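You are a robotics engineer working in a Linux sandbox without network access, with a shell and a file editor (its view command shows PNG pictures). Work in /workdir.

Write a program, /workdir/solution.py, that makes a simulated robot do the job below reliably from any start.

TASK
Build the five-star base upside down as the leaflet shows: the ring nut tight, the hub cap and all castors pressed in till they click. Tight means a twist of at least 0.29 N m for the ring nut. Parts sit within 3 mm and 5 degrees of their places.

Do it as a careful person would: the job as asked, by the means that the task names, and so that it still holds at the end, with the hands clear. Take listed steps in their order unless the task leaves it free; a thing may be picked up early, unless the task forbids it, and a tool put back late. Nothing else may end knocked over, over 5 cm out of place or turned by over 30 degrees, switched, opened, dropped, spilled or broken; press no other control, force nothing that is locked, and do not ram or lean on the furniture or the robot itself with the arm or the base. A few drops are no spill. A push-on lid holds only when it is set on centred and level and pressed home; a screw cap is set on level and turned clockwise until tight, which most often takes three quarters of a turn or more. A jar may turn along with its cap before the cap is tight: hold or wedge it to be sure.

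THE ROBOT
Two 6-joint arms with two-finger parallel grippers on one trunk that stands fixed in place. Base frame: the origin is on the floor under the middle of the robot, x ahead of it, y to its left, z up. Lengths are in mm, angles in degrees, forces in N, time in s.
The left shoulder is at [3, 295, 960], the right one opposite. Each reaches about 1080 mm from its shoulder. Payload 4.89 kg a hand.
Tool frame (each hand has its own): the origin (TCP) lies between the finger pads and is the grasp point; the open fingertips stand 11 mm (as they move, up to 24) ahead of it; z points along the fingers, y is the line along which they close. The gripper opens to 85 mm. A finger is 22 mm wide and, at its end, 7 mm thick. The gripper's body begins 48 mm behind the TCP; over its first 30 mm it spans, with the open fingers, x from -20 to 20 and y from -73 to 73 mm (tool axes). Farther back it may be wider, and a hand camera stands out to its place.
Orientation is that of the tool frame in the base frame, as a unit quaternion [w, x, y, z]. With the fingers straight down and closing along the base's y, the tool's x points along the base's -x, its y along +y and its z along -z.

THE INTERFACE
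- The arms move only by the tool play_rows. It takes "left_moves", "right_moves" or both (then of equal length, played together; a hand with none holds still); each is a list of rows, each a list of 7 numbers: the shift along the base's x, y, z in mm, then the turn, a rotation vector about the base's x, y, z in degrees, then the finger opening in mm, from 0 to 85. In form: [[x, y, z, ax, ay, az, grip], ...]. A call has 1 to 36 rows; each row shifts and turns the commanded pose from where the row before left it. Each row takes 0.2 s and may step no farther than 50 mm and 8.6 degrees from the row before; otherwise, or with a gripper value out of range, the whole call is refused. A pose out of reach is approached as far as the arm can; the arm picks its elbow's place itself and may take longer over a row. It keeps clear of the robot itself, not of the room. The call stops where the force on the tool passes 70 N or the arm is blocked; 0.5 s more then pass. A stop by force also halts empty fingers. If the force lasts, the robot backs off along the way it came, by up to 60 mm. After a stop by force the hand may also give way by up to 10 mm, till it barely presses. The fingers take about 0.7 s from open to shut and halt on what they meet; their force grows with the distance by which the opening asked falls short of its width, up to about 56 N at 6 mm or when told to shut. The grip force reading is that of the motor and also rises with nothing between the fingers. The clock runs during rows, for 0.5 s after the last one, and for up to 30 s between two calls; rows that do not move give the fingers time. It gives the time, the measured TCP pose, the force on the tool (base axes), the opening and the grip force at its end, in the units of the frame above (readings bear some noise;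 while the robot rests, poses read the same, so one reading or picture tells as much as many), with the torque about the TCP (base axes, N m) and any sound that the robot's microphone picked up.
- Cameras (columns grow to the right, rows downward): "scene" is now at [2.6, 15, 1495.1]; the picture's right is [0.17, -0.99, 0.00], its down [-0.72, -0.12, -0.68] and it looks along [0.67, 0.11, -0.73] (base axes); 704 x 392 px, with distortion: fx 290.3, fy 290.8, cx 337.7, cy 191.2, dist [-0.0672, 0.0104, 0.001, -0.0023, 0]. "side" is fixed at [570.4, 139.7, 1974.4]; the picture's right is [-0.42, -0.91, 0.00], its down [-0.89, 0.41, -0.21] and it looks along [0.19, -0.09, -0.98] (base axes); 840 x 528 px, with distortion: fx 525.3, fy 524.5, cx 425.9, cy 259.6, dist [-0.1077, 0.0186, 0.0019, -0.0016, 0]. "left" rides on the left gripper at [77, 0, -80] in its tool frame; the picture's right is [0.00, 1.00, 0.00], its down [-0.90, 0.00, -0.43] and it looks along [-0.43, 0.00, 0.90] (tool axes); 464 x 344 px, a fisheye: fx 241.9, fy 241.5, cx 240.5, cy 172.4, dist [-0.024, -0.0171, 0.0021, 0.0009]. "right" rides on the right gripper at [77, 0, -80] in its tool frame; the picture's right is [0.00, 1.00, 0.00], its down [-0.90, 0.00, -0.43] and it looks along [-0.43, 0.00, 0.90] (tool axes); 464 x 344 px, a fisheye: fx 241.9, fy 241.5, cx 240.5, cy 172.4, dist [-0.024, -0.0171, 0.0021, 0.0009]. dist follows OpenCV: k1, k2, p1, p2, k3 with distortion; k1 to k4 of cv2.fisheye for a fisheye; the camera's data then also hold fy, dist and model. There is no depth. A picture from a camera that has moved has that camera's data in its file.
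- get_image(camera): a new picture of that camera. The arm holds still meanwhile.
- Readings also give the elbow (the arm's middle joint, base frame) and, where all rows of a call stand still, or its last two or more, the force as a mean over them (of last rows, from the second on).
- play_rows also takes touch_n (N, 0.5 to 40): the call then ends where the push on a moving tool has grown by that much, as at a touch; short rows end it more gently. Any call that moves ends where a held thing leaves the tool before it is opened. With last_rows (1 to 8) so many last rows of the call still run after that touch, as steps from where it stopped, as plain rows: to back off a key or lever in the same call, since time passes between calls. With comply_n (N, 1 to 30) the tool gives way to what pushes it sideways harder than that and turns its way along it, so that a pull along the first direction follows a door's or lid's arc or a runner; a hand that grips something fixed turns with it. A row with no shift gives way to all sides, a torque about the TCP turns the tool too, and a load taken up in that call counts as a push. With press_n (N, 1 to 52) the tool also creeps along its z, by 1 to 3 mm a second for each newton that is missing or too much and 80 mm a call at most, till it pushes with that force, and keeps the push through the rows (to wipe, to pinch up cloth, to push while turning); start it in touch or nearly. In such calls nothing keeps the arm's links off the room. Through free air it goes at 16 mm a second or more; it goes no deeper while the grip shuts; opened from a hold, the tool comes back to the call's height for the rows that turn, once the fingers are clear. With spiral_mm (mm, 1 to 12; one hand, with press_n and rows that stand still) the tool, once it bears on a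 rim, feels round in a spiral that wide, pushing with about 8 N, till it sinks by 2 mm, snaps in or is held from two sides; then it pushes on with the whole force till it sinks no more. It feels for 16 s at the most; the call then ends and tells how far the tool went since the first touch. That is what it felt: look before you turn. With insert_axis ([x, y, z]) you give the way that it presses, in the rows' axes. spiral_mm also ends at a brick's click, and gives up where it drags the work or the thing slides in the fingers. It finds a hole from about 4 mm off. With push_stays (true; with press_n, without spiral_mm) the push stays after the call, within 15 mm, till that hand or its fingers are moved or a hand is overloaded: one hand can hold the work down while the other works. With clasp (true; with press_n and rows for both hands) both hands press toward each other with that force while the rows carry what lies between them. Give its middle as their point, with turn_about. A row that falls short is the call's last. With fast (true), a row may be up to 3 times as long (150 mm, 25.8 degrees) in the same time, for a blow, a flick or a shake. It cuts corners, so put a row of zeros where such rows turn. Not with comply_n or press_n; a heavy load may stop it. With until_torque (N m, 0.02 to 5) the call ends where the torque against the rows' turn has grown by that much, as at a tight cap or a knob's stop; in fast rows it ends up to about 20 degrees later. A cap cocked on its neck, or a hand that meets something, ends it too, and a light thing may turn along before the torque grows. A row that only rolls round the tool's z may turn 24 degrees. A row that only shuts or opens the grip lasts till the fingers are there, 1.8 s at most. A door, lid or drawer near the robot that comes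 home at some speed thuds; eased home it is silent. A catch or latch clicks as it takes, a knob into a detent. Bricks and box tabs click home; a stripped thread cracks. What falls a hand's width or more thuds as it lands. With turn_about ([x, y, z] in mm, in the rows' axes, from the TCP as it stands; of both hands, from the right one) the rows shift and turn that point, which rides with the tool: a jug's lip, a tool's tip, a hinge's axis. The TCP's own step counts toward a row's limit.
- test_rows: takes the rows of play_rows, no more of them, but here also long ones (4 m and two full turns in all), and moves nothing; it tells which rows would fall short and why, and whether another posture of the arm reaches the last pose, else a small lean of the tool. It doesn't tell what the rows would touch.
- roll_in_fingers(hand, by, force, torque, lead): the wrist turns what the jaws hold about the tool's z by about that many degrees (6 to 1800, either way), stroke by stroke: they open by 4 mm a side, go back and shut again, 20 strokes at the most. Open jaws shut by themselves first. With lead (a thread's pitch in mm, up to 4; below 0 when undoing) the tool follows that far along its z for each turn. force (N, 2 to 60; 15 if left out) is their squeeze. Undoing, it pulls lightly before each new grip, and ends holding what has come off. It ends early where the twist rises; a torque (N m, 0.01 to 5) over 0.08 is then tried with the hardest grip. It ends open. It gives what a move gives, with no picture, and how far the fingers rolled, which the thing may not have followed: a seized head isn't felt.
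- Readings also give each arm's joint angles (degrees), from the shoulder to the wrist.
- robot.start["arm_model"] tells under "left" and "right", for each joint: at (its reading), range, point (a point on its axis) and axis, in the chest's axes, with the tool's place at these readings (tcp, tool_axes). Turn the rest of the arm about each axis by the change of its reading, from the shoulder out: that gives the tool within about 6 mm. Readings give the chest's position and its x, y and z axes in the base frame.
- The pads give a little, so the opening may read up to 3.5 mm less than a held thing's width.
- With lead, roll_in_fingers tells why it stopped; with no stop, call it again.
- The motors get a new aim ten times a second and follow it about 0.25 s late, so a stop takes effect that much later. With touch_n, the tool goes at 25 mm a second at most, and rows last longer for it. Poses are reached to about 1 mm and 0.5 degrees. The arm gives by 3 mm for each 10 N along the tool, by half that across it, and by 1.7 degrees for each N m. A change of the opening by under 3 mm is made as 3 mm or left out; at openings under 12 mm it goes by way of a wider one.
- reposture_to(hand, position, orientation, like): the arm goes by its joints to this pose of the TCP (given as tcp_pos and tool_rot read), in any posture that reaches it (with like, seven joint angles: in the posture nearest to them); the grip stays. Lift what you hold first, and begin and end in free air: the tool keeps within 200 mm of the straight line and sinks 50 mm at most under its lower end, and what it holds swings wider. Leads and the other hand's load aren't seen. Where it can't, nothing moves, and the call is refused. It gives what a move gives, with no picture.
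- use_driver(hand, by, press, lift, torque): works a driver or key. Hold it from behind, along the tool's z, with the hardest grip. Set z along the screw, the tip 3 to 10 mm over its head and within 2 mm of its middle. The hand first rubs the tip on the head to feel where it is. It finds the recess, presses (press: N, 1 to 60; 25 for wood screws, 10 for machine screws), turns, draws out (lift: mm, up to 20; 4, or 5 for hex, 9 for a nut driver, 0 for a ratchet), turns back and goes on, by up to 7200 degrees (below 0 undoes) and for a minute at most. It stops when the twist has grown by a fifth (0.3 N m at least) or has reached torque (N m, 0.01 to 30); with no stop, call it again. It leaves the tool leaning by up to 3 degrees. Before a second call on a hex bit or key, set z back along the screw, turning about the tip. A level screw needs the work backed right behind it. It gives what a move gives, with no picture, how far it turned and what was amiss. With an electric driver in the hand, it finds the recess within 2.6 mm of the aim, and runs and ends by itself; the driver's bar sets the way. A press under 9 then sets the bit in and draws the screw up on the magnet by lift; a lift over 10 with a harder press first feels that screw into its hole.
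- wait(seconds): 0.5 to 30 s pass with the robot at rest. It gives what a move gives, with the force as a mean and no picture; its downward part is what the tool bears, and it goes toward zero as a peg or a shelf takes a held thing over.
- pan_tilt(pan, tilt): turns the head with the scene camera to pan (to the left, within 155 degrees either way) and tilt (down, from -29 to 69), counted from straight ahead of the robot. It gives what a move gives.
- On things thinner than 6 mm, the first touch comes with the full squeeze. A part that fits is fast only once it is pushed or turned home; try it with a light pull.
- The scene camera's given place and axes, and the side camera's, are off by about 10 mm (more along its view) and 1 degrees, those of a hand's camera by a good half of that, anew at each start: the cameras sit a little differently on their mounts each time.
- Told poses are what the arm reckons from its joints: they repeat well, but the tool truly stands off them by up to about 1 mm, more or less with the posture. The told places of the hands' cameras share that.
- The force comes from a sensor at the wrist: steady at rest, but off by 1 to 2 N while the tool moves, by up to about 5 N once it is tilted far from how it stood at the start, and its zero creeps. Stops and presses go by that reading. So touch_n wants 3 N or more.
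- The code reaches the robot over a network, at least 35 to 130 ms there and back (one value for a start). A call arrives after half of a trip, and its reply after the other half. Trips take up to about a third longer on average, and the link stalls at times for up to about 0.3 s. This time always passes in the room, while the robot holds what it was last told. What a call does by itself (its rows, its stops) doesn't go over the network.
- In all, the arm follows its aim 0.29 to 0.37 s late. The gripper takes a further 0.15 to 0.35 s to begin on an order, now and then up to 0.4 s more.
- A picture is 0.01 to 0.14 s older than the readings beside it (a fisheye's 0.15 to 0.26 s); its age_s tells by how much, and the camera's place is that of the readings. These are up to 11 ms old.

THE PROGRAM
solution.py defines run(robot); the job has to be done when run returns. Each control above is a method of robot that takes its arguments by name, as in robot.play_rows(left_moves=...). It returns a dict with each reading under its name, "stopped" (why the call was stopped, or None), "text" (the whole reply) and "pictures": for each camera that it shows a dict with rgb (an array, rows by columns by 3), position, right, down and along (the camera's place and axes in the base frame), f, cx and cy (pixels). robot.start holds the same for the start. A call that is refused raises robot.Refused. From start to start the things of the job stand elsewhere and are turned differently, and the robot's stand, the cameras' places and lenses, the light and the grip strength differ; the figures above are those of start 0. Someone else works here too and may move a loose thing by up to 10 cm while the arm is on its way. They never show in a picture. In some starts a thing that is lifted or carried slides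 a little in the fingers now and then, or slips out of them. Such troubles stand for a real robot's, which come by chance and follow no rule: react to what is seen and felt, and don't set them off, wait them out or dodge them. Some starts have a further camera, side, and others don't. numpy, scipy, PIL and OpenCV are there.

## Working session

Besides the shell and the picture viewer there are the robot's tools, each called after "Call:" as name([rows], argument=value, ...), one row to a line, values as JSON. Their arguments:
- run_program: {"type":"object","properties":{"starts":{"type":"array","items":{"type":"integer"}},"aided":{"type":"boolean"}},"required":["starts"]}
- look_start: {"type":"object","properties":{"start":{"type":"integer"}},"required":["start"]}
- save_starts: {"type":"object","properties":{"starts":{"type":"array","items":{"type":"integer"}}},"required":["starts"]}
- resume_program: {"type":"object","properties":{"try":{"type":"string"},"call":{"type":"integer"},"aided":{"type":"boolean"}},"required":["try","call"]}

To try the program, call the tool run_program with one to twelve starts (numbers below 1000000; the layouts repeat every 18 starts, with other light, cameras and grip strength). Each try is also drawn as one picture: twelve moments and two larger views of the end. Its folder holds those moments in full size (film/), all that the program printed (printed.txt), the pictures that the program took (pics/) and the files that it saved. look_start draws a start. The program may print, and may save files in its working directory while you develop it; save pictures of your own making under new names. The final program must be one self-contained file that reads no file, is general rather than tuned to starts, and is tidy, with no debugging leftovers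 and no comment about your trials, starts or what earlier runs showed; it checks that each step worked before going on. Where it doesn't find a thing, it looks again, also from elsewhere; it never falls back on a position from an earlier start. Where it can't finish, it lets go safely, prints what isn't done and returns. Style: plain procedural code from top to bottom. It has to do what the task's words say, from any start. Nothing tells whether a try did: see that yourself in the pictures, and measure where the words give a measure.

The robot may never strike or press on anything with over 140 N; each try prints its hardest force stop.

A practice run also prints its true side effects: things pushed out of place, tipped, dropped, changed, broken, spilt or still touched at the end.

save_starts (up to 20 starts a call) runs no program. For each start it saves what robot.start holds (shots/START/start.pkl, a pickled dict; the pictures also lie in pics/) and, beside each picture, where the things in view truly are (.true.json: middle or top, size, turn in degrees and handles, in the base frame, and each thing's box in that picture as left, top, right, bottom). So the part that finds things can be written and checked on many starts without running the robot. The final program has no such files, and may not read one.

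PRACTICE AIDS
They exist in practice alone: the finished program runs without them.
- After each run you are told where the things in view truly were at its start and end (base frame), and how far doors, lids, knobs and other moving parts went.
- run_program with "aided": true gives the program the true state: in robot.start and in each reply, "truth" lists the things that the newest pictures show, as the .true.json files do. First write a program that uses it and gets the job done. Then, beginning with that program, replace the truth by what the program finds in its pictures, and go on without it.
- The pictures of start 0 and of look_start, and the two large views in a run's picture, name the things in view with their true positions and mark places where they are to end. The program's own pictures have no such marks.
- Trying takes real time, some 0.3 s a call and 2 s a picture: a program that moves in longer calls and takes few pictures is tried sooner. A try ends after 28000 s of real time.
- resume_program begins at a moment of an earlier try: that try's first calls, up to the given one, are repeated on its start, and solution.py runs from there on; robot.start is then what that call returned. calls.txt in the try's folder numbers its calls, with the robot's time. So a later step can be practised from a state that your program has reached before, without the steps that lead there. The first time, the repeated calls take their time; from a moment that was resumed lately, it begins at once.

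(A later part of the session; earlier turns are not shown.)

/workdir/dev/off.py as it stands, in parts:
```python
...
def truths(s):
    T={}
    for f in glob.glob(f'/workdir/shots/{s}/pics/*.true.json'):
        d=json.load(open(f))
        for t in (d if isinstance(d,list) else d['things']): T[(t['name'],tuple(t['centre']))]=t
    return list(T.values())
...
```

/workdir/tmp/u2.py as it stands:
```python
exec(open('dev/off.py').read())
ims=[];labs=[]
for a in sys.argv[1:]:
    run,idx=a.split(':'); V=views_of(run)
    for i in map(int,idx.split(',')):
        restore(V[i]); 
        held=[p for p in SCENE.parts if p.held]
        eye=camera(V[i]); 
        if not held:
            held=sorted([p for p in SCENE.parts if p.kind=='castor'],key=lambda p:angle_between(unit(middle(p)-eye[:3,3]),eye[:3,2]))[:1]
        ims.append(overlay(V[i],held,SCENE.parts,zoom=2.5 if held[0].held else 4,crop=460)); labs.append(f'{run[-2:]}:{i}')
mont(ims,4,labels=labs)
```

```bash
cd /workdir; awk '$1>=828 && $1<=850' runs/011_start16/log.txt | cut -c1-170; python3 tmp/u2.py 011_start16:101,102,103,104 011_start19:125,126,127 011_start21:113,114,115,122,123; python3 - <<'E'
exec(open('/workdir/dev/off.py').read())
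for s in range(0,18,2):
    try:
        for t in truths(s):
            if 'castor' in t['name'] and 'board' not in t['name']: print(s,t['centre'],t.get('size'),t.get('yaw'),{k:v for k,v in t.items() if k not in('name','centre','size','yaw','box')})
    except Exception as e: print(e)
E
```

```text
 828.7    . r 11 [ 559.8 -559.6  999.9] lean 0 roll 31 F [-0.1 -0.2 -0.1] Mz 0.0 w 85.2  
 832.5    . l 15 [810.1  -8.2 850.9] lean 0 roll 6 F [-0.3  1.3  0.4] Mz -0.01 w 85.2  
 832.5    view 101 left
 835.1    . l 9 [799.5   3.9 840. ] lean 12 roll 65 F [ 0.9 -0.4 -0.2] Mz -0.02 w 85.2  
 835.1    view 102 left
 835.1 inspect 0.77 castor [808.9  -6.6 771.5] z[0.14 0.67 0.73] yaw -155.6 moved [ 1.1  0.8 -0.7] [ 0.6 -1.2  0.3]
 835.1 choice right 2.0 True 3 castor [808.9  -6.6 771.5] z[0.14 0.67 0.73] yaw -155.6
 840.5    . l 15 [559.4 639.5 999.2] lean 0 roll -38 F [1.8 0.6 0.1] Mz -0.02 w 85.2  
 844.2    . r 15 [806.8  -3.6 839.9] lean 29 roll 14 F [-0.3 -0.2  1.7] Mz 0.05 w 54.8  
 846.3    . r 14 touch_=5 [807.   -3.6 820.5] lean 29 roll 14 F [-0.3  0.2  2.2] Mz 0.05 w 55.2 the force on the tool changed by as much 
 846.3 MISHAP the fingers met something on their way down
 848.0    . r 5 [806.8  -3.9 890.8] lean 29 roll 14 F [-0.3  0.3  1.4] Mz 0.01 w 54.8  
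0 [663.0, -198.0, 762.0] [24.0, 24.0, 27.0] 6.0 {'tilt': 0, 'foot_top_z': [749.0, 776.0]}
0 [690.0, -310.0, 762.0] [24.0, 24.0, 27.0] -124.0 {'tilt': 0, 'foot_top_z': [749.0, 776.0]}
0 [608.0, -295.0, 753.0] [24.0, 24.0, 27.0] 108.0 {'tilt': 0, 'foot_top_z': [740.0, 767.0]}
0 [730.0, -465.0, 762.0] [24.0, 24.0, 27.0] 151.0 {'tilt': 0, 'foot_top_z': [749.0, 776.0]}
0 [713.0, -355.0, 762.0] [24.0, 24.0, 27.0] -17.0 {'tilt': 0, 'foot_top_z': [749.0, 776.0]}
0 [776.0, -201.0, 789.0] [54.0, 43.0, 82.0] 4.0 {'tilt': 5, 'foot_top_z': [745.0, 832.0]}
0 [793.0, -313.0, 789.0] [54.0, 43.0, 82.0] -146.0 {'tilt': 6, 'foot_top_z': [744.0, 833.0]}
0 [887.0, -443.0, 771.0] [54.0, 43.0, 82.0] 143.0 {'tilt': 90, 'foot_top_z': [749.0, 792.0]}
0 [895.0, -152.0, 765.0] [54.0, 43.0, 82.0] -50.0 {'tilt': 78, 'foot_top_z': [729.0, 800.0]}
2 [677.0, -256.0, 762.0] [24.0, 24.0, 27.0] 128.0 {'tilt': 0, 'foot_top_z': [749.0, 776.0]}
2 [702.0, -165.0, 762.0] [24.0, 24.0, 27.0] -22.0 {'tilt': 0, 'foot_top_z': [749.0, 776.0]}
2 [768.0, -46.0, 753.0] [24.0, 24.0, 27.0] -67.0 {'tilt': 0, 'foot_top_z': [740.0, 767.0]}
2 [729.0, -305.0, 762.0] [24.0, 24.0, 27.0] -9.0 {'tilt': 0, 'foot_top_z': [749.0, 776.0]}
2 [665.0, -363.0, 762.0] [24.0, 24.0, 27.0] -56.0 {'tilt': 0, 'foot_top_z': [749.0, 776.0]}
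2 [622.0, -100.0, 762.0] [54.0, 43.0, 82.0] 163.0 {'tilt': 90, 'foot_top_z': [740.0, 783.0]}
2 [788.0, -193.0, 771.0] [54.0, 43.0, 82.0] -8.0 {'tilt': 90, 'foot_top_z': [749.0, 792.0]}
2 [890.0, -387.0, 771.0] [54.0, 43.0, 82.0] -5.0 {'tilt': 90, 'foot_top_z': [749.0, 792.0]}
2 [933.0, -105.0, 763.0] [54.0, 43.0, 82.0] -82.0 {'tilt': 75, 'foot_top_z': [730.0, 796.0]}
4 [742.0, 60.0, 753.0] [24.0, 24.0, 27.0] 93.0 {'tilt': 0, 'foot_top_z': [740.0, 767.0]}
4 [654.0, -138.0, 753.0] [24.0, 24.0, 27.0] -66.0 {'tilt': 0, 'foot_top_z': [740.0, 767.0]}
4 [646.0, -80.0, 753.0] [24.0, 24.0, 27.0] 108.0 {'tilt': 0, 'foot_top_z': [740.0, 767.0]}
4 [932.0, -266.0, 762.0] [24.0, 24.0, 27.0] 79.0 {'tilt': 0, 'foot_top_z': [749.0, 776.0]}
4 [838.0, -349.0, 750.0] [24.0, 24.0, 27.0] -73.0 {'tilt': 82, 'foot_top_z': [735.0, 765.0]}
4 [778.0, -21.0, 771.0] [54.0, 43.0, 82.0] -94.0 {'tilt': 90, 'foot_top_z': [749.0, 792.0]}
4 [820.0, -152.0, 793.0] [54.0, 43.0, 82.0] -90.0 {'tilt': 3, 'foot_top_z': [750.0, 835.0]}
4 [697.0, -193.0, 771.0] [54.0, 43.0, 82.0] 133.0 {'tilt': 90, 'foot_top_z': [749.0, 792.0]}
4 [938.0, 43.0, 762.0] [54.0, 43.0, 82.0] -139.0 {'tilt': 90, 'foot_top_z': [740.0, 783.0]}
6 [769.0, -59.0, 753.0] [24.0, 24.0, 27.0] 72.0 {'tilt': 0, 'foot_top_z': [740.0, 767.0]}
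6 [695.0, -42.0, 753.0] [24.0, 24.0, 27.0] -56.0 {'tilt': 0, 'foot_top_z': [740.0, 767.0]}
6 [640.0, -52.0, 753.0] [24.0, 24.0, 27.0] -1.0 {'tilt': 0, 'foot_top_z': [740.0, 767.0]}
6 [718.0, -405.0, 762.0] [24.0, 24.0, 27.0] -12.0 {'tilt': 0, 'foot_top_z': [749.0, 776.0]}
6 [648.0, -328.0, 762.0] [24.0, 24.0, 27.0] -168.0 {'tilt': 0, 'foot_top_z': [749.0, 776.0]}
6 [637.0, -211.0, 769.0] [54.0, 43.0, 82.0] -21.0 {'tilt': 96, 'foot_top_z': [737.0, 802.0]}
6 [702.0, -96.0, 770.0] [54.0, 43.0, 82.0] -133.0 {'tilt': 100, 'foot_top_z': [736.0, 803.0]}
6 [837.0, -365.0, 771.0] [54.0, 43.0, 82.0] 136.0 {'tilt': 90, 'foot_top_z': [749.0, 792.0]}
6 [881.0, -66.0, 762.0] [54.0, 43.0, 82.0] 60.0 {'tilt': 90, 'foot_top_z': [740.0, 783.0]}
8 [594.0, -150.0, 762.0] [24.0, 24.0, 27.0] 90.0 {'tilt': 0, 'foot_top_z': [749.0, 776.0]}
8 [550.0, -178.0, 753.0] [24.0, 24.0, 27.0] 88.0 {'tilt': 0, 'foot_top_z': [740.0, 767.0]}
8 [559.0, 2.0, 753.0] [24.0, 24.0, 27.0] -47.0 {'tilt': 0, 'foot_top_z': [740.0, 767.0]}
8 [739.0, -252.0, 762.0] [24.0, 24.0, 27.0] 100.0 {'tilt': 0, 'foot_top_z': [749.0, 776.0]}
8 [858.0, -312.0, 750.0] [24.0, 24.0, 27.0] -107.0 {'tilt': 80, 'foot_top_z': [732.0, 768.0]}
8 [637.0, 7.0, 762.0] [54.0, 43.0, 82.0] -180.0 {'tilt': 90, 'foot_top_z': [740.0, 783.0]}
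8 [576.0, -92.0, 771.0] [54.0, 43.0, 82.0] 40.0 {'tilt': 90, 'foot_top_z': [749.0, 792.0]}
8 [588.0, -317.0, 771.0] [54.0, 43.0, 82.0] -88.0 {'tilt': 90, 'foot_top_z': [749.0, 792.0]}
8 [788.0, -16.0, 768.0] [54.0, 43.0, 82.0] 91.0 {'tilt': 90, 'foot_top_z': [740.0, 795.0]}
10 [662.0, 25.0, 753.0] [24.0, 24.0, 27.0] -37.0 {'tilt': 0, 'foot_top_z': [740.0, 767.0]}
10 [692.0, -187.0, 762.0] [24.0, 24.0, 27.0] 32.0 {'tilt': 0, 'foot_top_z': [749.0, 776.0]}
10 [550.0, -85.0, 753.0] [24.0, 24.0, 27.0] -27.0 {'tilt': 0, 'foot_top_z': [740.0, 767.0]}
10 [832.0, -308.0, 762.0] [24.0, 24.0, 27.0] 93.0 {'tilt': 0, 'foot_top_z': [749.0, 776.0]}
10 [737.0, -330.0, 762.0] [24.0, 24.0, 27.0] 178.0 {'tilt': 0, 'foot_top_z': [749.0, 776.0]}
10 [603.0, 5.0, 763.0] [54.0, 43.0, 82.0] -29.0 {'tilt': 79, 'foot_top_z': [732.0, 795.0]}
10 [746.0, -49.0, 771.0] [54.0, 43.0, 82.0] 158.0 {'tilt': 90, 'foot_top_z': [749.0, 792.0]}
10 [581.0, -357.0, 766.0] [54.0, 43.0, 82.0] -96.0 {'tilt': 89, 'foot_top_z': [739.0, 794.0]}
10 [824.0, 9.0, 762.0] [54.0, 43.0, 82.0] -132.0 {'tilt': 90, 'foot_top_z': [740.0, 783.0]}
12 [676.0, 62.0, 753.0] [24.0, 24.0, 27.0] -50.0 {'tilt': 180, 'foot_top_z': [740.0, 767.0]}
12 [741.0, -26.0, 762.0] [24.0, 24.0, 27.0] -69.0 {'tilt': 0, 'foot_top_z': [749.0, 776.0]}
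12 [694.0, -73.0, 762.0] [24.0, 24.0, 27.0] 25.0 {'tilt': 0, 'foot_top_z': [749.0, 776.0]}
12 [645.0, -298.0, 750.0] [24.0, 24.0, 27.0] -64.0 {'tilt': 80, 'foot_top_z': [732.0, 768.0]}
12 [827.0, -264.0, 762.0] [24.0, 24.0, 27.0] -115.0 {'tilt': 0, 'foot_top_z': [749.0, 776.0]}
12 [790.0, 16.0, 768.0] [54.0, 43.0, 82.0] 103.0 {'tilt': 93, 'foot_top_z': [739.0, 798.0]}
12 [755.0, -107.0, 771.0] [54.0, 43.0, 82.0] -21.0 {'tilt': 90, 'foot_top_z': [749.0, 792.0]}
12 [881.0, -241.0, 771.0] [54.0, 43.0, 82.0] 149.0 {'tilt': 90, 'foot_top_z': [749.0, 792.0]}
12 [920.0, 29.0, 764.0] [54.0, 43.0, 82.0] -37.0 {'tilt': 77, 'foot_top_z': [729.0, 799.0]}
14 [651.0, 10.0, 753.0] [24.0, 24.0, 27.0] 140.0 {'tilt': 0, 'foot_top_z': [740.0, 767.0]}
14 [678.0, 65.0, 753.0] [24.0, 24.0, 27.0] -56.0 {'tilt': 0, 'foot_top_z': [740.0, 767.0]}
14 [657.0, -120.0, 753.0] [24.0, 24.0, 27.0] -64.0 {'tilt': 0, 'foot_top_z': [740.0, 767.0]}
14 [752.0, -298.0, 762.0] [24.0, 24.0, 27.0] -32.0 {'tilt': 0, 'foot_top_z': [749.0, 776.0]}
14 [905.0, -277.0, 762.0] [24.0, 24.0, 27.0] 157.0 {'tilt': 0, 'foot_top_z': [749.0, 776.0]}
14 [779.0, -70.0, 771.0] [54.0, 43.0, 82.0] -177.0 {'tilt': 90, 'foot_top_z': [749.0, 792.0]}
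14 [745.0, -133.0, 771.0] [54.0, 43.0, 82.0] 152.0 {'tilt': 90, 'foot_top_z': [749.0, 792.0]}
14 [834.0, -301.0, 771.0] [54.0, 43.0, 82.0] -23.0 {'tilt': 103, 'foot_top_z': [738.0, 804.0]}
14 [961.0, -8.0, 767.0] [54.0, 43.0, 82.0] 3.0 {'tilt': 91, 'foot_top_z': [740.0, 794.0]}
16 [663.0, -71.0, 753.0] [24.0, 24.0, 27.0] 53.0 {'tilt': 0, 'foot_top_z': [740.0, 767.0]}
16 [653.0, -247.0, 762.0] [24.0, 24.0, 27.0] -160.0 {'tilt': 0, 'foot_top_z': [749.0, 776.0]}
16 [742.0, -81.0, 753.0] [24.0, 24.0, 27.0] -89.0 {'tilt': 0, 'foot_top_z': [740.0, 767.0]}
16 [827.0, -313.0, 762.0] [24.0, 24.0, 27.0] 7.0 {'tilt': 0, 'foot_top_z': [749.0, 776.0]}
16 [636.0, -301.0, 753.0] [24.0, 24.0, 27.0] 101.0 {'tilt': 0, 'foot_top_z': [740.0, 767.0]}
16 [788.0, -196.0, 771.0] [54.0, 43.0, 82.0] 88.0 {'tilt': 90, 'foot_top_z': [749.0, 792.0]}
16 [678.0, -187.0, 771.0] [54.0, 43.0, 82.0] 157.0 {'tilt': 90, 'foot_top_z': [749.0, 792.0]}
16 [649.0, -419.0, 762.0] [54.0, 43.0, 82.0] -18.0 {'tilt': 90, 'foot_top_z': [740.0, 783.0]}
16 [923.0, -87.0, 762.0] [54.0, 43.0, 82.0] 80.0 {'tilt': 90, 'foot_top_z': [740.0, 783.0]}
```

View /workdir/tmp/v.png

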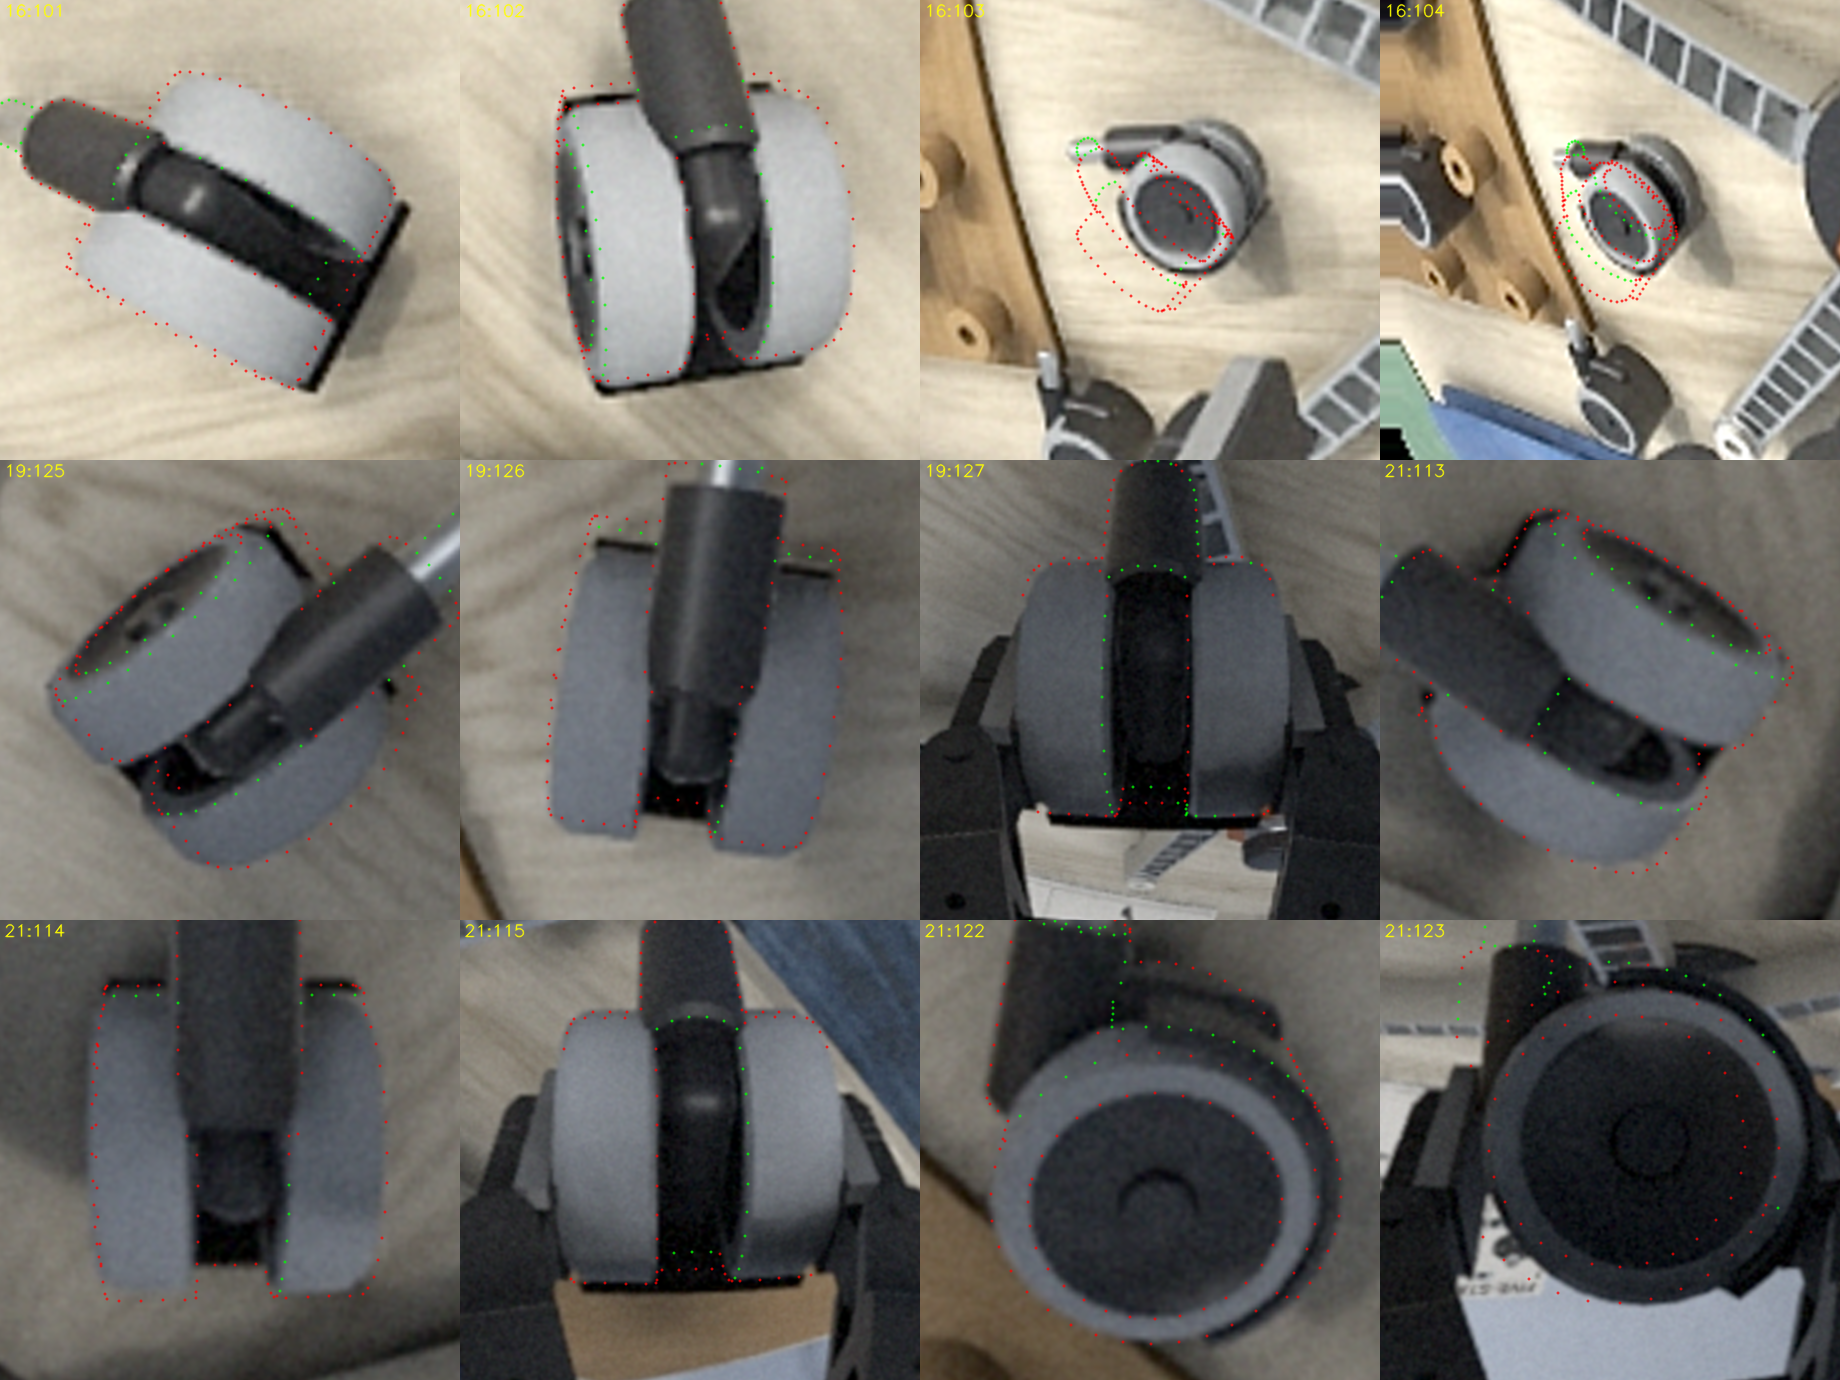

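```bash
cd /workdir && ls src dev tmp runs | head -150 && wc -l src/* && cat src/a_geometry.py src/b_vision.py
```

```text
dev:
base0.py
build.py
cam0.py
dims.py
e1.py
e2.py
e3.py
e4.py
e5.py
e6.py
head.py
last_experiment.py
lg.sh
mock.py
off.py
show.py

runs:
002_start1
003_start0
004_start0
005_start0
006_start0
007_start0
007_start1
007_start10
007_start11
007_start2
007_start3
007_start4
007_start5
007_start6
007_start7
007_start8
007_start9
008_start0
009_start0
010_start12
010_start13
010_start14
010_start15
011_start16
011_start17
011_start19
011_start21

src:
a_geometry.py
b_vision.py
c_finding.py
d_planning.py
e_moving.py
f_keeping.py
g_building.py
z_debug.py

tmp:
c1.py
c2.py
c3.py
c4.py
c5.py
c6.py
c7.py
c8.py
cal.pkl
cal005.pkl
ims0.pkl
ims6.pkl
ims8.pkl
l1.py
m0.png
m0.txt
m1.png
m2.png
m3.txt
mock0
mock1
mock12
mock3
mont.py
o1
o2
old1
oldparts
p1
p2
parts0.pkl
parts1.pkl
parts10.pkl
parts11.pkl
parts12.pkl
parts13.pkl
parts14.pkl
parts15.pkl
parts2.pkl
parts3.pkl
parts4.pkl
parts5.pkl
parts6.pkl
parts7.pkl
parts8.pkl
parts9.pkl
prof
s1.py
s2.py
t1.py
t10.py
t11.py
t12.py
t2.py
t20.py
t21.py
t22.py
t23.py
t3.py
t30.py
t31.py
t32.py
t33.py
t34.py
t35.py
t4.py
t5.py
t6.py
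t7.py
t8.py
t9.py
tr.py
u1.py
u2.py
u3.py
u4.py
u5.py
v.png
  264 src/a_geometry.py
  168 src/b_vision.py
  266 src/c_finding.py
  334 src/d_planning.py
  156 src/e_moving.py
  156 src/f_keeping.py
  291 src/g_building.py
   29 src/z_debug.py
 1664 total
"""Builds the five-star base upside down, in the order of the leaflet.

Every part is a small model of convex prisms. The hand cameras find the parts by these models,
and the same models keep the hands clear. Lengths are in mm, angles in degrees, forces in N.
"""
from functools import lru_cache
from itertools import cycle, product
from operator import attrgetter, itemgetter
from types import SimpleNamespace as Record

import cv2
import numpy as np

# ---------------------------------------------------------------------------------- geometry

X, Y, Z = np.eye(3)
first = itemgetter(0)


def turn(axis, degrees):
    """The rotation matrix about an axis."""
    return cv2.Rodrigues(np.radians(degrees) * np.asarray(axis, float))[0]


def turn_vector(rotation):
    """The rotation vector of a rotation matrix, in degrees."""
    return np.degrees(cv2.Rodrigues(np.ascontiguousarray(rotation))[0].ravel())


def swing(start, end):
    """The smallest rotation that takes one unit vector to another."""
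    axis = np.cross(start, end)
    return turn(unit(axis), np.degrees(np.arctan2(length(axis), np.dot(start, end))))


def frame(place=(0, 0, 0), rotation=np.eye(3)):
    pose = np.eye(4)
    pose[:3, :3], pose[:3, 3] = rotation, place
    return pose


def inverse(pose):
    return frame(-pose[:3, :3].T @ pose[:3, 3], pose[:3, :3].T)


def shifted(pose, shift):
    return frame(pose[:3, 3] + shift, pose[:3, :3])


def turned(pose, rotation, pivot):
    return frame(pivot, rotation) @ shifted(pose, -pivot)


def apply(pose, points):
    return points @ pose[:3, :3].T + pose[:3, 3]


def length(vectors):
    return np.sqrt(np.sum(np.square(vectors), axis=-1))


def unit(vectors):
    return vectors / (length(vectors)[..., None] + 1e-12)


def angle_between(one, other):
    return np.degrees(np.arccos(np.clip(np.dot(one, other), -1, 1)))


def heading(vector):
    return np.degrees(np.arctan2(vector[1], vector[0]))


def level_move(start, end):
    """The slide and turn on the table that takes one pose to another."""
    rotation = turn(Z, heading((end @ inverse(start))[:3, 0]))
    return shifted(turned(np.eye(4), rotation, start[:3, 3]), (end - start)[:3, 3] * (1, 1, 0))


def wrapped(angle, period=360):
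    return (angle + period / 2) % period - period / 2


# ------------------------------------------------------------------------------------ models

TABLE, BOARD, BLACK, GREY, ALLOY, MIRROR, PALE, POCKET, HOLE, WHITE, ORANGE, HAND = range(12)
SHINY = -1                              # looks like alloy where it faces up, else like a mirror
# How each paint may look: its least and most brightness and its warmth of colour (the table has
# 1 of each), then how far it passes for colourless, dark, white and orange.
LOOKS = np.array([(0.6, 1.0, 1, 0, 0, 0, 0), (0.35, 0.55, 1.2, 0, 0, 0, 0),
                  (0.05, 0.3, 0, 1, 1, 0, 0), (0.35, 0.8, 0, 1, 0.1, 0, 0),
                  (0.45, 1.3, 0, 1, 0, 0.3, 0), (0.1, 1.3, np.nan, 0, 0, 0, 0),
                  (0.1, 1.3, np.nan, 0.7, 0, 0.4, 0), (0.2, 0.44, 0, 1, 0.4, 0, 0),
                  (0, 0.04, np.nan, 0.7, 0.4, 0, 0), (1.01, 1.4, 0.3, 0.9, 0, 0.9, 0),
                  (0.32, 0.7, 3, 0, 0, 0, 1), (0.05, 0.7, 0, 0, 0, 0, 0)])


def prism(outline, low, high, paint, sides=None, pose=np.eye(4)):
    """A convex outline (anticlockwise) drawn out from low to high along the pose's z."""
    outline = np.asarray(outline, float)
    count = len(outline)
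    lower, upper = (np.c_[outline, np.full(count, z)] for z in (low, high))
    normals = np.r_[unit(np.cross(np.roll(lower, -1, 0) - lower, Z)), [-Z, Z]] @ pose[:3, :3].T
    lower, upper = apply(pose, lower), apply(pose, upper)
    edges = []
    for i in range(count):
        j = (i + 1) % count
        edges.append((upper[i], upper[j], normals[i], normals[-1]))
        if high - low > 0.5:
            edges.append((lower[i], lower[j], normals[i], normals[-2]))
            edges.append((lower[j], upper[j], normals[i], normals[j]))
    samples = []
    for start, end, one, other in edges:
        pieces = max(1, round(length(end - start) / 3.5))
        samples += [(start + (end - start) * (k + 0.5) / pieces, unit(end - start), one, other)
                    for k in range(pieces)]
    return Record(normals=normals, offsets=np.sum(normals * np.r_[lower, lower[:1], upper[:1]], 1),
                  paints=[paint if sides is None else sides] * count + [paint] * 2,
                  samples=np.array(samples), corners=np.r_[lower, upper])


def circle(radius, x=0, y=0):
    count = 2 * int(np.clip(3.6 * np.sqrt(radius), 5, 30))
    angles = np.arange(count) * 2 * np.pi / count
    radius *= 1 + (np.pi / count) ** 2 / 3
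    return np.c_[x + radius * np.cos(angles), y + radius * np.sin(angles)]


def taper(start, end, half_start, half_end):
    return [(start, -half_start), (end, -half_end), (end, half_end), (start, half_start)]


def box(x0, x1, y0, y1):
    return [(x0, y0), (x1, y0), (x1, y1), (x0, y1)]


def mark(outline, height, paint, pose=np.eye(4)):
    """A flat patch on a face: the mouth of a hole or of a pocket."""
    return prism(outline, height - 0.1, height + 0.1, paint, pose=pose)


def solid(*prisms, middle=None):
    corners = np.concatenate([p.corners for p in prisms])
    middle = (corners.min(0) + corners.max(0)) / 2 if middle is None else np.array(middle, float)
    samples = np.concatenate([p.samples for p in prisms])
    return Record(normals=np.concatenate([p.normals for p in prisms]).astype(np.float32),
                  offsets=np.concatenate([p.offsets for p in prisms]).astype(np.float32),
                  paints=np.concatenate([p.paints for p in prisms]),
                  firsts=np.cumsum([0] + [len(p.paints) for p in prisms[:-1]]),
                  prisms=prisms, samples=samples, corners=corners, middle=middle,
                  radius=length(corners - middle).max())


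def rail(x):
    """Half the width of a leg's beam, x from its first hole."""
    return 15.1 - (x - 30) * 0.0186


PIN, SOCKET = 34.4, 194.4   # from the hub's axis to a leg's first hole, and on to its socket
STEM = np.array([19.7, 0, -56.4])       # the tip of a castor's stem, from between its wheels
STAR = [turn(Z, 72 * k) for k in range(5)]
FLIP = frame(rotation=turn(X, 180))
AXLE = frame(rotation=turn(X, -90))
HOOD = [(28.2 * np.cos(a), 28.2 * np.sin(a)) for a in np.radians(np.linspace(66, 207, 12))]

# Each part has z up as it sits in the finished base, and its origin on its axis.
SHAPES = {
    "hub": solid(prism(circle(62), 0, 4, BLACK), prism(circle(17.1), 4, 49.5, BLACK),
                 prism(circle(17.1), 49.5, 71.3, ALLOY), mark(circle(11.6), 73.3, HOLE),
                 *[prism(circle(3.2, *(spoke @ X * radius)[:2]), 4, 19.6, SHINY)
                   for spoke in STAR for radius in (PIN, PIN + 18.1)]),
    "leg": solid(prism(taper(-10, 30.2, 13, 13), 5, 29.8, SHINY),
                 prism(taper(30, 186, rail(30), rail(186)), 0, 29.8, SHINY),
                 prism(circle(16, SOCKET), 0, 29.8, SHINY),
                 mark(circle(8.45, SOCKET), 29.8, POCKET),
                 mark(circle(3.8), 29.8, HOLE), mark(circle(3.8, 18.1), 29.8, HOLE),
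                 *[mark(taper(x, min(x + 16.3, 179), rail(x) - 3.25, rail(x + 16) - 3.25), 29.8,
                        POCKET) for x in 33.5 + 19.4 * np.arange(8)]),
    "plate": solid(prism(circle(59.6), 0, 3.4, BLACK), prism(circle(24.9), 3.4, 17.8, BLACK),
                   mark(circle(17.6), 17.8, MIRROR)),
    "nut": solid(prism(circle(27.3), 0, 17.6, ORANGE), mark(circle(17.7), 17.6, MIRROR),
                 mark(circle(17.7), 0, MIRROR, FLIP)),
    "cap": solid(prism(circle(10), 0, 10.5, BLACK), prism(circle(18.6), 10.5, 21, BLACK)),
    "bush": solid(prism(circle(7.85), 0, 20, WHITE, PALE),
                  prism(circle(11.9), 20, 27, WHITE, PALE),
                  mark(circle(5.6), 27, HOLE), mark(circle(5.6), 0, HOLE, FLIP)),
    "castor": solid(prism(circle(24.5), 6.6, 21, GREY, pose=AXLE),
                    prism(circle(24.5), -21, -6.6, GREY, pose=AXLE),
                    prism(circle(18.85), -22, 22, BLACK, pose=AXLE),
                    prism(HOOD, -20.5, 20.5, BLACK, pose=AXLE),
                    prism(circle(9, STEM[0]), -36.3, -5, BLACK),
                    prism(circle(5, STEM[0]), STEM[2], -36.3, ALLOY, PALE), middle=(0, 0, 0)),
    "leg board": solid(prism(box(-203, 203, -150, 150), 0, 9, BOARD),
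                       prism(circle(16, 130, -108), 9, 22, BOARD)),
    "castor board": solid(prism(box(-129, 129, -151, 151), 0, 9, BOARD),
                          *[prism(circle(14, x, y), 9, 31, BOARD)
                            for x, y in ((95, 113), (95, 13), (10, 113), (10, 13), (10, -87))],
                          *[prism(circle(5, -80, y), 9, 27, BOARD) for y in range(-110, 120, 56)]),
}


def thing(kind, pose, shape=None):
    return Record(kind=kind, pose=pose, shape=shape or SHAPES[kind], fitted=False)


def middle(item):
    return apply(item.pose, item.shape.middle)


def corners(item):
    return apply(item.pose, item.shape.corners)


def skin(item):
    """Points on a part, in its own frame."""
    return item.shape.samples[::4, 0]


def blocks(items, floor=0):
    """The corners of each prism of the things that stands higher than the floor."""
    every = (apply(item.pose, part.corners) for item in items for part in item.shape.prisms)
    return [block for block in every if block[:, 2].max() > floor]


def cast(items, eye, rays):
    """Distance, paint and surface normal where each unit ray from the eye first meets a thing."""
    far, paint, normal = np.full(len(rays), np.inf), np.full(len(rays), TABLE), 0 * rays + Z
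    for item in items:
        shape, towards = item.shape, middle(item) - eye
        near = np.flatnonzero(towards @ towards - (rays @ towards) ** 2 < shape.radius ** 2)
        if not len(near):
            continue
        slope = (rays[near] @ item.pose[:3, :3]).astype(np.float32) @ shape.normals.T
        room = shape.offsets - shape.normals @ apply(inverse(item.pose), eye).astype(np.float32)
        reach = room / np.where(slope == 0, np.float32(1e-9), slope)
        entries = np.where(slope < 0, reach, -np.inf)
        enter = np.maximum.reduceat(entries, shape.firsts, axis=1)
        leave = np.minimum.reduceat(np.where(slope < 0, np.inf, reach), shape.firsts, axis=1)
        enter = np.where((enter < leave) & (enter > 0), enter, np.inf).min(1)
        hit = enter < far[near]
        face = np.argmax(entries[hit] == enter[hit, None], axis=1)
        near = near[hit]
        far[near], paint[near] = enter[hit], shape.paints[face]
        normal[near] = shape.normals[face] @ item.pose[:3, :3].T
    return far, np.where(paint == SHINY, np.where(normal[:, 2] > 0.7, ALLOY, MIRROR), paint), normal


def fingertip(opening):
    """How far the fingertips stand ahead of the TCP."""
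    return np.sqrt(57.15 ** 2 - (opening / 2 - 5.1) ** 2) - 32.2


@lru_cache
def hand_shape(opening):
    """The fingers, their links and the gripper's body in the tool frame."""
    half, tip = opening / 2, fingertip(opening)
    parts = [prism(circle(38), -150, -72, HAND), prism(box(-20, 20, -14, 14), -72, -50, HAND)]
    for side in (1, -1):
        pose = frame(rotation=np.array([side * Y, Z, side * X]).T)
        pad = [(half, tip), (half, tip - 38), (half + 15, tip - 38), (half + 7.5, tip)]
        link = [(half + 6, tip - 38), (half, tip - 45), (5, -75), (50, -92),
                (half + 32, tip - 53), (half + 28, tip - 44)]
        parts += [prism(pad, -11, 11, HAND, pose=pose), prism(link, -18, 18, HAND, pose=pose)]
    return solid(*parts)
# ------------------------------------------------------------------------------------ seeing

HANDS = ("left", "right")
MOUNT = {hand: np.eye(4) for hand in HANDS}     # each camera's true place in its told frame
WOOD = {}                                       # the table's colour as each camera sees it


def new_view(hand, picture, tool, opening):
    axes = np.array([picture["right"], picture["down"], picture["along"]], float).T
    left, _, right = np.linalg.svd(axes)
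    return Record(hand=hand, told=frame(picture["position"], left @ right), maps=None,
                  rgb=np.asarray(picture["rgb"]), bend=np.array(picture["dist"], float),
                  focus=np.array([picture["f"], picture["fy"]]),
                  centre=np.array([picture["cx"], picture["cy"]]),
                  gripper=thing("hand", tool, hand_shape(round(opening))))


def camera(view):
    return view.told @ MOUNT[view.hand]


def project(view, points):
    """The pixels of points in a fisheye picture."""
    local = apply(inverse(camera(view)), points)
    aside = length(local[..., :2]) + 1e-9
    angle = np.minimum(np.arctan2(aside, local[..., 2]), 1.3)
    bent = angle * (1 + angle ** 2 * np.polyval(view.bend[::-1], angle ** 2))
    return local[..., :2] * (bent / aside)[..., None] * view.focus + view.centre


def in_picture(view, pixels):
    size = np.array(view.rgb.shape[1::-1])
    return (np.all((pixels > 5) & (pixels < size - 6), axis=-1)
            & (length((pixels - view.centre) / view.focus) < 0.95))


def sample(image, pixels):
    return cv2.remap(image, pixels.astype(np.float32), None, cv2.INTER_LINEAR)


def learn_wood(views):
    """Takes the commonest light colour in the upper halves of the pictures for the table's."""
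    for hand in HANDS:
        colours = np.concatenate([v.rgb[20:190:4, 60:400:4].reshape(-1, 3)
                                  for v in views if v.hand == hand]) + 1.0
        light = colours[colours.sum(1) > np.percentile(colours.sum(1), 70)]
        WOOD[hand] = np.median(light, axis=0)


def maps(view):
    """Brightness and warmth for finding edges, and how much each pixel is like each paint."""
    if view.maps is None:
        rgb = cv2.GaussianBlur(view.rgb.astype(np.float32), (0, 0), 0.7)
        red, green, blue = cv2.split((rgb + 4) / (WOOD[view.hand] + 4).astype(np.float32))
        light = (red + green + blue) / 3
        warmth = np.log(red / blue)
        neutral = (ramp(warmth, -0.04, -0.14) * ramp(warmth, -0.56, -0.44)
                   * ramp(np.log(green ** 2 / (red * blue)), 0.26, 0.14))
        likeness = [neutral, neutral * ramp(light, 0.42, 0.26), neutral * ramp(light, 0.6, 0.9),
                    ramp(warmth, 0.7, 1.0)]
        view.maps = Record(edges=cv2.merge([light, red - 0.72 * blue]), paints=cv2.merge(likeness),
                           warmth=warmth)
    return view.maps


def ramp(values, none, full):
    return np.clip((values - none) / (full - none), 0, 1).astype(np.float32)


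def outline(view, item, others):
    """The thing's edges that the view should show, with the change of look across each."""
    eye = camera(view)[:3, 3]
    points, along, one, other = np.moveaxis(item.shape.samples, 1, 0)
    sight = points - apply(inverse(item.pose), eye)
    faces_one, faces_other = np.sum(one * sight, 1) < 0, np.sum(other * sight, 1) < 0
    keep = (faces_one != faces_other) | (faces_one & (np.sum(one * other, 1) < 0.6))
    keep &= in_picture(view, project(view, apply(item.pose, points)))
    points, along = points[keep], along[keep]
    sight = apply(item.pose, points) - eye
    across = unit(np.cross(sight, along @ item.pose[:3, :3].T))
    step = across * length(sight)[:, None] * 1.2 / view.focus[0]
    scene = [item, view.gripper] + [o for o in others if o is not item]
    far, paint, normal = (np.split(found, 3) for found in
                          cast(scene, eye, unit(np.r_[sight, sight - step, sight + step])))
    before, after = LOOKS[paint[1]], LOOKS[paint[2]]
    lighter = 1.0 * (after[:, 0] > before[:, 1]) - (after[:, 1] < before[:, 0])
    warmer = np.nan_to_num(after[:, 2] - before[:, 2])
    warmer = np.sign(warmer) * (abs(warmer) > 0.5)
    keep = (far[0] > length(sight) - 1) & (paint[1] != HAND) & (paint[2] != HAND)
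    keep &= (paint[1] != paint[2]) | (np.sum(normal[1] * normal[2], 1) < 0.6)
    weight = np.where((lighter != 0) | (warmer != 0), 1, 0.3)
    return Record(view=view, item=item, points=points[keep], along=along[keep], across=across[keep],
                  lighter=lighter[keep], warmer=warmer[keep], weight=weight[keep])


def find_edges(line, reach):
    """Looks across each expected edge for the picture's own, up to reach pixels away."""
    view, pose = line.view, line.item.pose
    points = apply(pose, line.points)
    pixels = project(view, points)
    along = unit(project(view, points + 0.1 * line.along @ pose[:3, :3].T) - pixels)
    line.normal = along[:, ::-1] * (1, -1)
    side = np.sum((project(view, points + 0.1 * line.across) - pixels) * line.normal, 1)
    line.normal *= np.sign(side)[:, None]
    steps = np.arange(-reach - 1.5, reach + 1.51, 0.5)
    strip = pixels[:, None] + steps[:, None] * line.normal[:, None]
    profile = sum(sample(maps(view).edges, strip + k * along[:, None]) for k in (-1, 0, 1)) / 3
    rise, steps = profile[:, 4:] - profile[:, :-4], steps[2:-2]
    lighter = np.where(line.lighter[:, None] == 0, abs(rise[..., 0]),
                       np.maximum(rise[..., 0] * line.lighter[:, None], 0))
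    strength = np.hypot(lighter, 2 * np.maximum(rise[..., 1] * line.warmer[:, None], 0))
    peaks = (strength[:, 1:-1] >= strength[:, :-2]) & (strength[:, 1:-1] > strength[:, 2:])
    merit = np.sqrt(strength[:, 1:-1]) * peaks * np.exp(-0.7 * (steps[1:-1] / reach) ** 2)
    rows, best = np.arange(len(points)), np.argmax(merit, axis=1) + 1
    low, top, high = (strength[rows, best + k] for k in (-1, 0, 1))
    offset = steps[best] + np.clip(0.25 * (low - high) / np.minimum(low + high - 2 * top, -1e-6),
                                   -0.5, 0.5)
    line.found = pixels + offset[:, None] * line.normal
    line.trust = line.weight * ramp(top, 0.03, 0.12) * peaks.any(1)


def edge_errors(line):
    """How many pixels each edge is off, and how that changes with a shift of its point."""
    points = apply(line.item.pose, line.points)
    pixels = project(line.view, points + np.r_[[0 * X], 0.1 * np.eye(3)][:, None])
    errors = np.sum((pixels - line.found) * line.normal, axis=-1)
    return errors[0], (errors[1:] - errors[0]).T / 0.1, points


def fit(items, views, others, slack, axes=np.eye(3), reaches=(6, 4, 2.5, 2), calibrate=None):
    """Moves things as one till their edges lie on the pictures'; gives the share that match.

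    slack is how far they are likely to be off along and about the axes (three mm, three degrees).
    With calibrate, that hand's camera is moved on its mount as well.
    """
    spread = np.r_[slack, [8, 8, 8, 1.5, 1.5, 1.5] if calibrate else []]
    moved, score = np.zeros(len(spread)), 0
    for reach in reaches:
        lines = [outline(view, item, others) for view, item in product(views, items)]
        lines = [line for line in lines if len(line.points)]
        if sum(line.weight.sum() for line in lines) < 10:
            return 0
        for line in lines:
            find_edges(line, reach)
        trust = np.concatenate([line.trust for line in lines])
        for _ in range(4):
            errors, slopes, pivot = [], [], middle(items[0])
            for line in lines:
                error, slope, points = edge_errors(line)
                columns = [slope @ axes, np.radians(np.cross(points - pivot, slope)) @ axes]
                if calibrate:
                    eye = camera(line.view)
                    columns += [-slope @ eye[:3, :3],
                                -np.radians(np.cross(points - eye[:3, 3], slope)) @ eye[:3, :3]]
                errors.append(error)
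                slopes.append(np.hstack(columns))
            errors, slopes = np.concatenate(errors), np.concatenate(slopes)
            weighted = slopes.T * trust / (1 + (errors / (0.3 * reach)) ** 2) / 4
            step = -np.linalg.solve(weighted @ slopes + np.diag(spread ** -2.0),
                                    weighted @ errors + moved / spread ** 2)
            moved += step
            for item in items:
                item.pose = shifted(turned(item.pose, turn(axes @ step[3:6], 1), pivot),
                                    axes @ step[:3])
            if calibrate:
                MOUNT[calibrate] = MOUNT[calibrate] @ frame(step[6:9], turn(step[9:], 1))
        score = trust @ ramp(abs(errors), 1.6, 0.8) / sum(line.weight.sum() for line in lines)
    return score
```

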